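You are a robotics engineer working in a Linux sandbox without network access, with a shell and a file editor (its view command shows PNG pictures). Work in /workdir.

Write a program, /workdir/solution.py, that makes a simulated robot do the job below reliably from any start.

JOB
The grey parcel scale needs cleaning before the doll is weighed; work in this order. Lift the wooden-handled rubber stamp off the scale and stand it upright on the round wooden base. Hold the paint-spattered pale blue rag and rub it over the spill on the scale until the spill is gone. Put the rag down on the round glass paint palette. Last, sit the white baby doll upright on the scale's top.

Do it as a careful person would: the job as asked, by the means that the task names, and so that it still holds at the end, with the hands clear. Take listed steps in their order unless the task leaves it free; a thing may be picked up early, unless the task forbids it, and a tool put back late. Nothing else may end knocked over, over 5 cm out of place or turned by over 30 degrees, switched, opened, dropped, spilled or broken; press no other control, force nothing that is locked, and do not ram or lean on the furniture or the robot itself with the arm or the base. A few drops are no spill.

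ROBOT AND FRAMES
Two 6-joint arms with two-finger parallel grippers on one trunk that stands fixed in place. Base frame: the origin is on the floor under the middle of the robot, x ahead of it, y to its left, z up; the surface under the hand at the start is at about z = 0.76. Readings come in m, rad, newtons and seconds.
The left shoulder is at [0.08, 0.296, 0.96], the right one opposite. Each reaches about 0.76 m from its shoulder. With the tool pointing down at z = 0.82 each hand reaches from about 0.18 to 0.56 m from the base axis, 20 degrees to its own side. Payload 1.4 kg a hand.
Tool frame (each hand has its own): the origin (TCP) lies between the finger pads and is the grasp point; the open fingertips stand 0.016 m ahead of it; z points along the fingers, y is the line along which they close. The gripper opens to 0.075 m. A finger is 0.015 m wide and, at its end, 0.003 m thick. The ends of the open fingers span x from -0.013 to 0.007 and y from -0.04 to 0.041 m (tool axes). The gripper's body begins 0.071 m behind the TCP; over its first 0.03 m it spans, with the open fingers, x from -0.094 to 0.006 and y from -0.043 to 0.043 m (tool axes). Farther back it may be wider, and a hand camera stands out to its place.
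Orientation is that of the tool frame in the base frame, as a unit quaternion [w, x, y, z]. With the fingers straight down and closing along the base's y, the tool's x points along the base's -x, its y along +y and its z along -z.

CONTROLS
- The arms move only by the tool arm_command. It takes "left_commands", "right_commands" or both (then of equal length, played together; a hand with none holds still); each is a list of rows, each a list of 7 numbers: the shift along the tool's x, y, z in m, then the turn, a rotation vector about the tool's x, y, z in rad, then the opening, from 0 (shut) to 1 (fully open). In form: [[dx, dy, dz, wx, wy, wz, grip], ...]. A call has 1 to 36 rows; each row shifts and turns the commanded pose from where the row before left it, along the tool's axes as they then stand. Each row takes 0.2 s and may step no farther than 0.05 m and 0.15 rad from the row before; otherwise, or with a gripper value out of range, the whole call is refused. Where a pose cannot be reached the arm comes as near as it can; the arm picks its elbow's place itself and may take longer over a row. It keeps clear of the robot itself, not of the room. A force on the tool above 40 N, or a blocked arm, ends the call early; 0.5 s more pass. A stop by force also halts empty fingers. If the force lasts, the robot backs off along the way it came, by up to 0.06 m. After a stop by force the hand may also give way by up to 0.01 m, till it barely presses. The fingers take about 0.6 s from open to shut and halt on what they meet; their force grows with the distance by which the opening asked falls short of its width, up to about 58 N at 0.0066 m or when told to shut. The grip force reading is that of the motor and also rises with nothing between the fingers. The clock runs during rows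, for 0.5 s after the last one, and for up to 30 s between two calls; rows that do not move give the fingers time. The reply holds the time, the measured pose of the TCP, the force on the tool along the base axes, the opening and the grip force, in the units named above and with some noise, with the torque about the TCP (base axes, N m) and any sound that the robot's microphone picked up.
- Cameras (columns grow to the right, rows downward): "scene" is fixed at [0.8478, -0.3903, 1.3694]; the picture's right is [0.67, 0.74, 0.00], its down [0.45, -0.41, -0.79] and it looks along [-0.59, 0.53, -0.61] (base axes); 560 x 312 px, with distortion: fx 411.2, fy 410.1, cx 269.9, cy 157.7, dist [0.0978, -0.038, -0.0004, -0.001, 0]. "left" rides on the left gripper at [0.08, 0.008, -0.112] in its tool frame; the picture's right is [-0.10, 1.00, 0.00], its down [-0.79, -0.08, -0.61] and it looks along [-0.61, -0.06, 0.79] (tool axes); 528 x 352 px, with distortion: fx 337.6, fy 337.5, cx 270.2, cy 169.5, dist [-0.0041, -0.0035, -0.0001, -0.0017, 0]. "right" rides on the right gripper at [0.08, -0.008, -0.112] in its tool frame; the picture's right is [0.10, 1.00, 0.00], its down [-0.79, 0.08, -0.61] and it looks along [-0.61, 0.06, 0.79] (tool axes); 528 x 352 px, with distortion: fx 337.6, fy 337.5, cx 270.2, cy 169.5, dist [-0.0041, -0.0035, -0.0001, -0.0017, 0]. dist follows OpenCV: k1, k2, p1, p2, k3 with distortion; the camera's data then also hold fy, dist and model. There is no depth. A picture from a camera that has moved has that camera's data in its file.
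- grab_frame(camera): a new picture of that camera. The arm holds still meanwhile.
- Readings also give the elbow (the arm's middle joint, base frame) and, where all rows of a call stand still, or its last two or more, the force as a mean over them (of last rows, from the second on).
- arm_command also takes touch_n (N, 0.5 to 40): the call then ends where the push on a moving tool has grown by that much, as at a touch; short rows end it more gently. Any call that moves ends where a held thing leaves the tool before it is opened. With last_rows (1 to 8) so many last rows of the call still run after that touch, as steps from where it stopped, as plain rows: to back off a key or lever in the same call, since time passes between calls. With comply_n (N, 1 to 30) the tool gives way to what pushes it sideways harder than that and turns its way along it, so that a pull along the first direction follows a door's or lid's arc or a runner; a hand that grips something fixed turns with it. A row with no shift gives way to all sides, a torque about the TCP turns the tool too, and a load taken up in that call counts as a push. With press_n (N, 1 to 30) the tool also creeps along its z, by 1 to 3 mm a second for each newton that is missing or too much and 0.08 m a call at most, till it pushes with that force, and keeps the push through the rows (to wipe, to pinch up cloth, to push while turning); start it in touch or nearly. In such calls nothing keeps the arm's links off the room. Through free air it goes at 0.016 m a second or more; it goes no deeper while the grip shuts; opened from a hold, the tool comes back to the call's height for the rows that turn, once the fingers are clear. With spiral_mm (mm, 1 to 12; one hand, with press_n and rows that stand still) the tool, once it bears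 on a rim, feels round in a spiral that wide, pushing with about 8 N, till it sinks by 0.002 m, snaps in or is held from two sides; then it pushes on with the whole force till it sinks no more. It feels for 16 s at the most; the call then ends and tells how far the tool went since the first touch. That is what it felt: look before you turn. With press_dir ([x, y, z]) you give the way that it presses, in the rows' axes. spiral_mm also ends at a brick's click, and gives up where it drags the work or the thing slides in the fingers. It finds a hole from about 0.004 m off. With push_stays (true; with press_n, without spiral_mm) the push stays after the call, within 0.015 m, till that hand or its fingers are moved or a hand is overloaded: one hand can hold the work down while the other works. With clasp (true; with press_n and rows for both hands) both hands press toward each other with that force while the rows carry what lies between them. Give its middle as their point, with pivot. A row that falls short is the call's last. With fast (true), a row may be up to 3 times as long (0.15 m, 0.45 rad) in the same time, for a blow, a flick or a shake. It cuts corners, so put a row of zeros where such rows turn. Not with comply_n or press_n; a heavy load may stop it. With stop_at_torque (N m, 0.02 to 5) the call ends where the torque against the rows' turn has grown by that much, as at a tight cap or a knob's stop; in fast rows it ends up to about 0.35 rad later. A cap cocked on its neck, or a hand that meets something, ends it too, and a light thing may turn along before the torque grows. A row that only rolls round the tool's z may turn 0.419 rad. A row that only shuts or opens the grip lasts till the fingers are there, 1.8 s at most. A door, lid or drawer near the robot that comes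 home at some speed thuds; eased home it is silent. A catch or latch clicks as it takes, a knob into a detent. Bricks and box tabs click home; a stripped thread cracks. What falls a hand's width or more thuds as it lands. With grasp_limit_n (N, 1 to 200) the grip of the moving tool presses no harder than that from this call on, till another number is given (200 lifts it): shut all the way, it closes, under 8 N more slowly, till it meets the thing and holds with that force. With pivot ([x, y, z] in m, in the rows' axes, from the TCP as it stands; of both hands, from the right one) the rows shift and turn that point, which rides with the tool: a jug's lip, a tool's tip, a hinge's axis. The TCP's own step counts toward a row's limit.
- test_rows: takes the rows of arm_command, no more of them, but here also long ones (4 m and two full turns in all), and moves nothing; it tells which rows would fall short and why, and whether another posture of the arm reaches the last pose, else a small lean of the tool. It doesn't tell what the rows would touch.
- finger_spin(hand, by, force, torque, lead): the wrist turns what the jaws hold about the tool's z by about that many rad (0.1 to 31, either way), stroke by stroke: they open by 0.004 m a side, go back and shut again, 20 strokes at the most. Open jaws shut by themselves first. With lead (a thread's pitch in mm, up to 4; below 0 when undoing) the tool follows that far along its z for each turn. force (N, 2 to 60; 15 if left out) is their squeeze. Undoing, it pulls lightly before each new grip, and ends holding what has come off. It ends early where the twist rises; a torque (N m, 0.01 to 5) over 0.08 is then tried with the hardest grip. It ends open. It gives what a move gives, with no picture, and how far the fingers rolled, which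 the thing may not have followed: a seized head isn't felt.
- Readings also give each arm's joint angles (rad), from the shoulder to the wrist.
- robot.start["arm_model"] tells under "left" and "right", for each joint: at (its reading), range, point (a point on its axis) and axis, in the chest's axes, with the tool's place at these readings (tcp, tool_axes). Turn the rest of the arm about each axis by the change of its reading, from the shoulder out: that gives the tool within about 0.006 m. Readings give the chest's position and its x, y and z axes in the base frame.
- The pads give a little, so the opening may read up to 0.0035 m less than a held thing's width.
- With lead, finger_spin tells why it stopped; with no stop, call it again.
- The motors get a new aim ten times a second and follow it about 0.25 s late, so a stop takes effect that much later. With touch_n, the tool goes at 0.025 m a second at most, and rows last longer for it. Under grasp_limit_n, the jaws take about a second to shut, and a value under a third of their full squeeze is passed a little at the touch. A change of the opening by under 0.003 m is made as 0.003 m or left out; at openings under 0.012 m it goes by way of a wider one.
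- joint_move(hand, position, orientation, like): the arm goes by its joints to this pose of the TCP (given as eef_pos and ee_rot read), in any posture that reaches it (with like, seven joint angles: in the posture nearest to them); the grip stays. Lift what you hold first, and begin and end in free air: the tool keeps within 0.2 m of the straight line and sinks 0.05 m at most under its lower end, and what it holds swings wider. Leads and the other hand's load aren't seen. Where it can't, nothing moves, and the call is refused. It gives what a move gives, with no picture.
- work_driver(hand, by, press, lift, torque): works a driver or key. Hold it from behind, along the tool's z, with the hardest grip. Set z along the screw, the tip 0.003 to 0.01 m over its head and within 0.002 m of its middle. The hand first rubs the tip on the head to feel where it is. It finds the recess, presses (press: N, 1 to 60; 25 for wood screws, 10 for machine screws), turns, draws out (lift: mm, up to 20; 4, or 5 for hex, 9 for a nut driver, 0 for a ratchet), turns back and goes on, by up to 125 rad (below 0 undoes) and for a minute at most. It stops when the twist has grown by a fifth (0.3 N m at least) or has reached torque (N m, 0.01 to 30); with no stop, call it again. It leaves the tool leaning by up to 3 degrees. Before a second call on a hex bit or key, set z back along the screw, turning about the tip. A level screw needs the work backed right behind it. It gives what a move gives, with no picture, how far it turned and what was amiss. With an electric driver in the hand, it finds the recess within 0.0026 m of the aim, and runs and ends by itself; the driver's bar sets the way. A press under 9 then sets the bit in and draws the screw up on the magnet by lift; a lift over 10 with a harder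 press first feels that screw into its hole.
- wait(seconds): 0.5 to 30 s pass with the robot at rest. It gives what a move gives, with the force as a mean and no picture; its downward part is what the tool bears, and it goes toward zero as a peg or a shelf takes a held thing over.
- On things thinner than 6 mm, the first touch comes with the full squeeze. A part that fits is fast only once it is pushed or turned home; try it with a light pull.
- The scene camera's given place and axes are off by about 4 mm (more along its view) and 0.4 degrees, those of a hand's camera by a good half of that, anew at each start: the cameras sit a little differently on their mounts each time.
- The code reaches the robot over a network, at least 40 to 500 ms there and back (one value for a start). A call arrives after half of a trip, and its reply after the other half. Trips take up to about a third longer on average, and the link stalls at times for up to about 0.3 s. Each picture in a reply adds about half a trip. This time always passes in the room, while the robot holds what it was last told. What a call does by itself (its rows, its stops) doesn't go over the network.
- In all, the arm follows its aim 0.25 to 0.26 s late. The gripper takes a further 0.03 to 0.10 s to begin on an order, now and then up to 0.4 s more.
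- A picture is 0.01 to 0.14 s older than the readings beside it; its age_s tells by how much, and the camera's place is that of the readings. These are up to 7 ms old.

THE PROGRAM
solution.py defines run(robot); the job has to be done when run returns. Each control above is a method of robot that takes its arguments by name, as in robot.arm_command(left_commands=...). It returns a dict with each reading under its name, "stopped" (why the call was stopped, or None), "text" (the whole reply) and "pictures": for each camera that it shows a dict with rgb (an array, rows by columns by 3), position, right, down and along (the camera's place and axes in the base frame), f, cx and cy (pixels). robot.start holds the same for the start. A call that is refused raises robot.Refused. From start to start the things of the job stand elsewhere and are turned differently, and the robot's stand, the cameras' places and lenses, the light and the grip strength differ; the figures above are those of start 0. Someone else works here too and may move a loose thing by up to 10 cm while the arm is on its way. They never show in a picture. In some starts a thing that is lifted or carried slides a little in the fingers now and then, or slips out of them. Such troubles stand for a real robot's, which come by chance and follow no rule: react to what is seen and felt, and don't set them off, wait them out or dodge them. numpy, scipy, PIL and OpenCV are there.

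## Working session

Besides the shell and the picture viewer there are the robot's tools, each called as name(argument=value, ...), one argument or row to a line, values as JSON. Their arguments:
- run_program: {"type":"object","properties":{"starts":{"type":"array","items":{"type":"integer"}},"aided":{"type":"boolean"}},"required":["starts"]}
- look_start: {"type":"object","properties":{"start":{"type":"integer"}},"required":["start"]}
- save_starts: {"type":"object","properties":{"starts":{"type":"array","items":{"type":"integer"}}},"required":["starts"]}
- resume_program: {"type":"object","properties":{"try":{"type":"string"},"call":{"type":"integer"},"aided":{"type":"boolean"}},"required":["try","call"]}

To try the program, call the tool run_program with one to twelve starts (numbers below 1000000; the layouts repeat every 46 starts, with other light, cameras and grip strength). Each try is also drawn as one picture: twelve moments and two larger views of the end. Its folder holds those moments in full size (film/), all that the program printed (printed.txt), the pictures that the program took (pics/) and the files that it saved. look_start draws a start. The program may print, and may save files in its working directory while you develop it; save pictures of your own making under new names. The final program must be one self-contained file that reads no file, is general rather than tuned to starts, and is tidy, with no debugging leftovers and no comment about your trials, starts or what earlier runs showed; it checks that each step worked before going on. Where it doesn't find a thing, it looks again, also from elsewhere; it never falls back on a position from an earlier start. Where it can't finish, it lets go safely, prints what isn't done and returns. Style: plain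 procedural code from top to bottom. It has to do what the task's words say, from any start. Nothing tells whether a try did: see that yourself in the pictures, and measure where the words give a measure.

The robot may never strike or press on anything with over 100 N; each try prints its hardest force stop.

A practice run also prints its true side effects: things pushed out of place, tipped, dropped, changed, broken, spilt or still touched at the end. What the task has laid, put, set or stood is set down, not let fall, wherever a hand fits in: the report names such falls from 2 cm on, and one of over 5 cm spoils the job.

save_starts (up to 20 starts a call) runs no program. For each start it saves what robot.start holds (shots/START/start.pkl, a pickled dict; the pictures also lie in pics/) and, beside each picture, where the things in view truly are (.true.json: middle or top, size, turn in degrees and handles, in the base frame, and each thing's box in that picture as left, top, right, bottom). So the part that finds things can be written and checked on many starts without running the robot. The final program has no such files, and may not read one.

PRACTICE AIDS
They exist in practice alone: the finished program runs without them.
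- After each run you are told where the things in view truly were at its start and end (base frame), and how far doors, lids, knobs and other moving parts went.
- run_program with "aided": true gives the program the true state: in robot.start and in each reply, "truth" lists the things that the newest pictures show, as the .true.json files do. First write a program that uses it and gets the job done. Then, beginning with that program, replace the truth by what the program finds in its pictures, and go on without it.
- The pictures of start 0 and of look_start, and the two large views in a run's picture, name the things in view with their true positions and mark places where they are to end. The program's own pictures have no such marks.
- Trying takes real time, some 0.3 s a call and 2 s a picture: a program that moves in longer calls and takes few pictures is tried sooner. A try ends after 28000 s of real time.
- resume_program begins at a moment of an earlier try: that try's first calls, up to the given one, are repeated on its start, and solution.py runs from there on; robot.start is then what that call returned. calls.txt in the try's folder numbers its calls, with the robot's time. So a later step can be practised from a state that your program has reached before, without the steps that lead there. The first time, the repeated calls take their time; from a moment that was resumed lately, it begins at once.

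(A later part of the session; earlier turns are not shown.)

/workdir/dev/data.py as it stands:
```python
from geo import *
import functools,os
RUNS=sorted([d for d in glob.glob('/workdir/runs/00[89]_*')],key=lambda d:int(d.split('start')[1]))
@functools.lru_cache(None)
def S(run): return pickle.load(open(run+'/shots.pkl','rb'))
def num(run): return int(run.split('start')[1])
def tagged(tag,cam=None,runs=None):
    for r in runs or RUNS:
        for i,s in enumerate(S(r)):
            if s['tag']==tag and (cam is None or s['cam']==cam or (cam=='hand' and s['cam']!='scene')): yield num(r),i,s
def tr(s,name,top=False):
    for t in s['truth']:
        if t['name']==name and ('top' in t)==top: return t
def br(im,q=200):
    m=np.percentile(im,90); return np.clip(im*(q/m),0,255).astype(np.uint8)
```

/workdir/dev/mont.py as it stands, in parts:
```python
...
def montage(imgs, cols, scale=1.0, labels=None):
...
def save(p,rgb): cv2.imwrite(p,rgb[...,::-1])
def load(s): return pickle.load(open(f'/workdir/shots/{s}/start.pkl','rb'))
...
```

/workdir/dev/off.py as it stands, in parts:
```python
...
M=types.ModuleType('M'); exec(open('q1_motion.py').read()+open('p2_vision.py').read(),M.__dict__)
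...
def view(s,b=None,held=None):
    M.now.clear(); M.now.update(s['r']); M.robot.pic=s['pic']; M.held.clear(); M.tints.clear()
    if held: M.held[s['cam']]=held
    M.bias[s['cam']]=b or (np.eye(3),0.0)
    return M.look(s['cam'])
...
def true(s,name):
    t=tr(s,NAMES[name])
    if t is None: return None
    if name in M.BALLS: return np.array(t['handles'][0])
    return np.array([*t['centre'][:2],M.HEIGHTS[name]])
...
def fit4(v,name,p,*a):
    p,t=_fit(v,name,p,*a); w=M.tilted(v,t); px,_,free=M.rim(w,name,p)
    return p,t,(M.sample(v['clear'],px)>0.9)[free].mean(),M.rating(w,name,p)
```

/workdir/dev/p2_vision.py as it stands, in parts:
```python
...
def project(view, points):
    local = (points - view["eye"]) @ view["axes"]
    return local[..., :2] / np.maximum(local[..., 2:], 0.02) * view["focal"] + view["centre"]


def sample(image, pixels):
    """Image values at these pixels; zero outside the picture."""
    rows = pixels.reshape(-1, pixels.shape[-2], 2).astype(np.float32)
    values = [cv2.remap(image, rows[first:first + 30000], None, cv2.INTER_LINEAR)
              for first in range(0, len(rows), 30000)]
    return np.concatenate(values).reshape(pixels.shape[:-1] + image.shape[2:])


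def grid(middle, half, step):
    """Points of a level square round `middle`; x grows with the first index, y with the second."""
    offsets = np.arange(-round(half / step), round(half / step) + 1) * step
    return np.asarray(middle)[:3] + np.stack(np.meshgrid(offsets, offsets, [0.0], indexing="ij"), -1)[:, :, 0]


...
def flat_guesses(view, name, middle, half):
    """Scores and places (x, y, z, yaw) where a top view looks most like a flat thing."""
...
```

View /workdir/dev/m1.png

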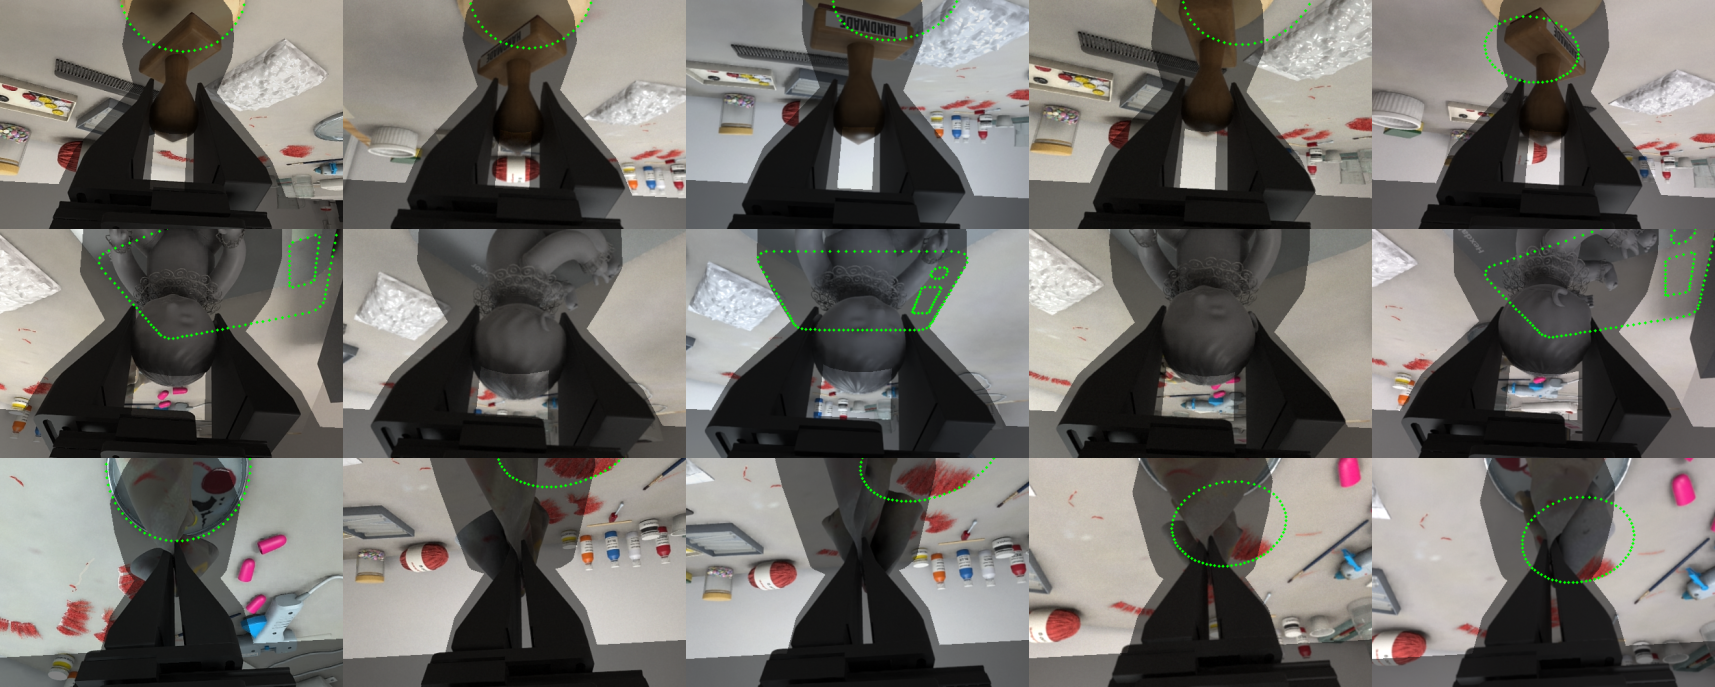

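```bash
cd /workdir/dev; cat > t_spill.py <<'E'
from off import *
B=pickle.load(open('bias.pkl','rb')); ims=[];lab=[]
for n,i,s in tagged('wiped','right'):
    v=view(s,B[n,'right']); T=true(s,'scale'); g=max(M.flat_guesses(v,'scale',T,0.05),key=lambda x:x[0]); p,t,seen,q=fit4(v,'scale',g[1])
    loc=M.grid(M.PAN,0.09,0.0015); px=M.project(v,loc@rv([0,0,p[3]]).T+p[:3]); col=M.sample(cv2.GaussianBlur(v['colour'],(0,0),1.0),px); clear=M.sample(v['clear'],px)
    ok=(clear>0.9)&(abs(loc[...,1])<0.078)&(loc[...,0]<0.1)&(loc[...,0]>-0.065); lv=np.median(col[ok],0); d=col-lv
    a=np.clip(np.dstack([d[...,1]/0.15*255,d[...,1]/0.15*255*(d[...,1]<0.07),np.clip(d[...,0]-0.1,0,1)/0.4*255]),0,255)*ok[...,None]
    ims.append(a.astype(np.uint8)); lab.append(f'{n} {lv[0]:.2f} {lv[1]:.2f}')
    ims.append(M.sample(br(s['pic']['rgb']),px)); lab.append('')
save('m1.png',montage(ims,8,1.8,lab))
E
python t_spill.py
```

```text
(no output)
```

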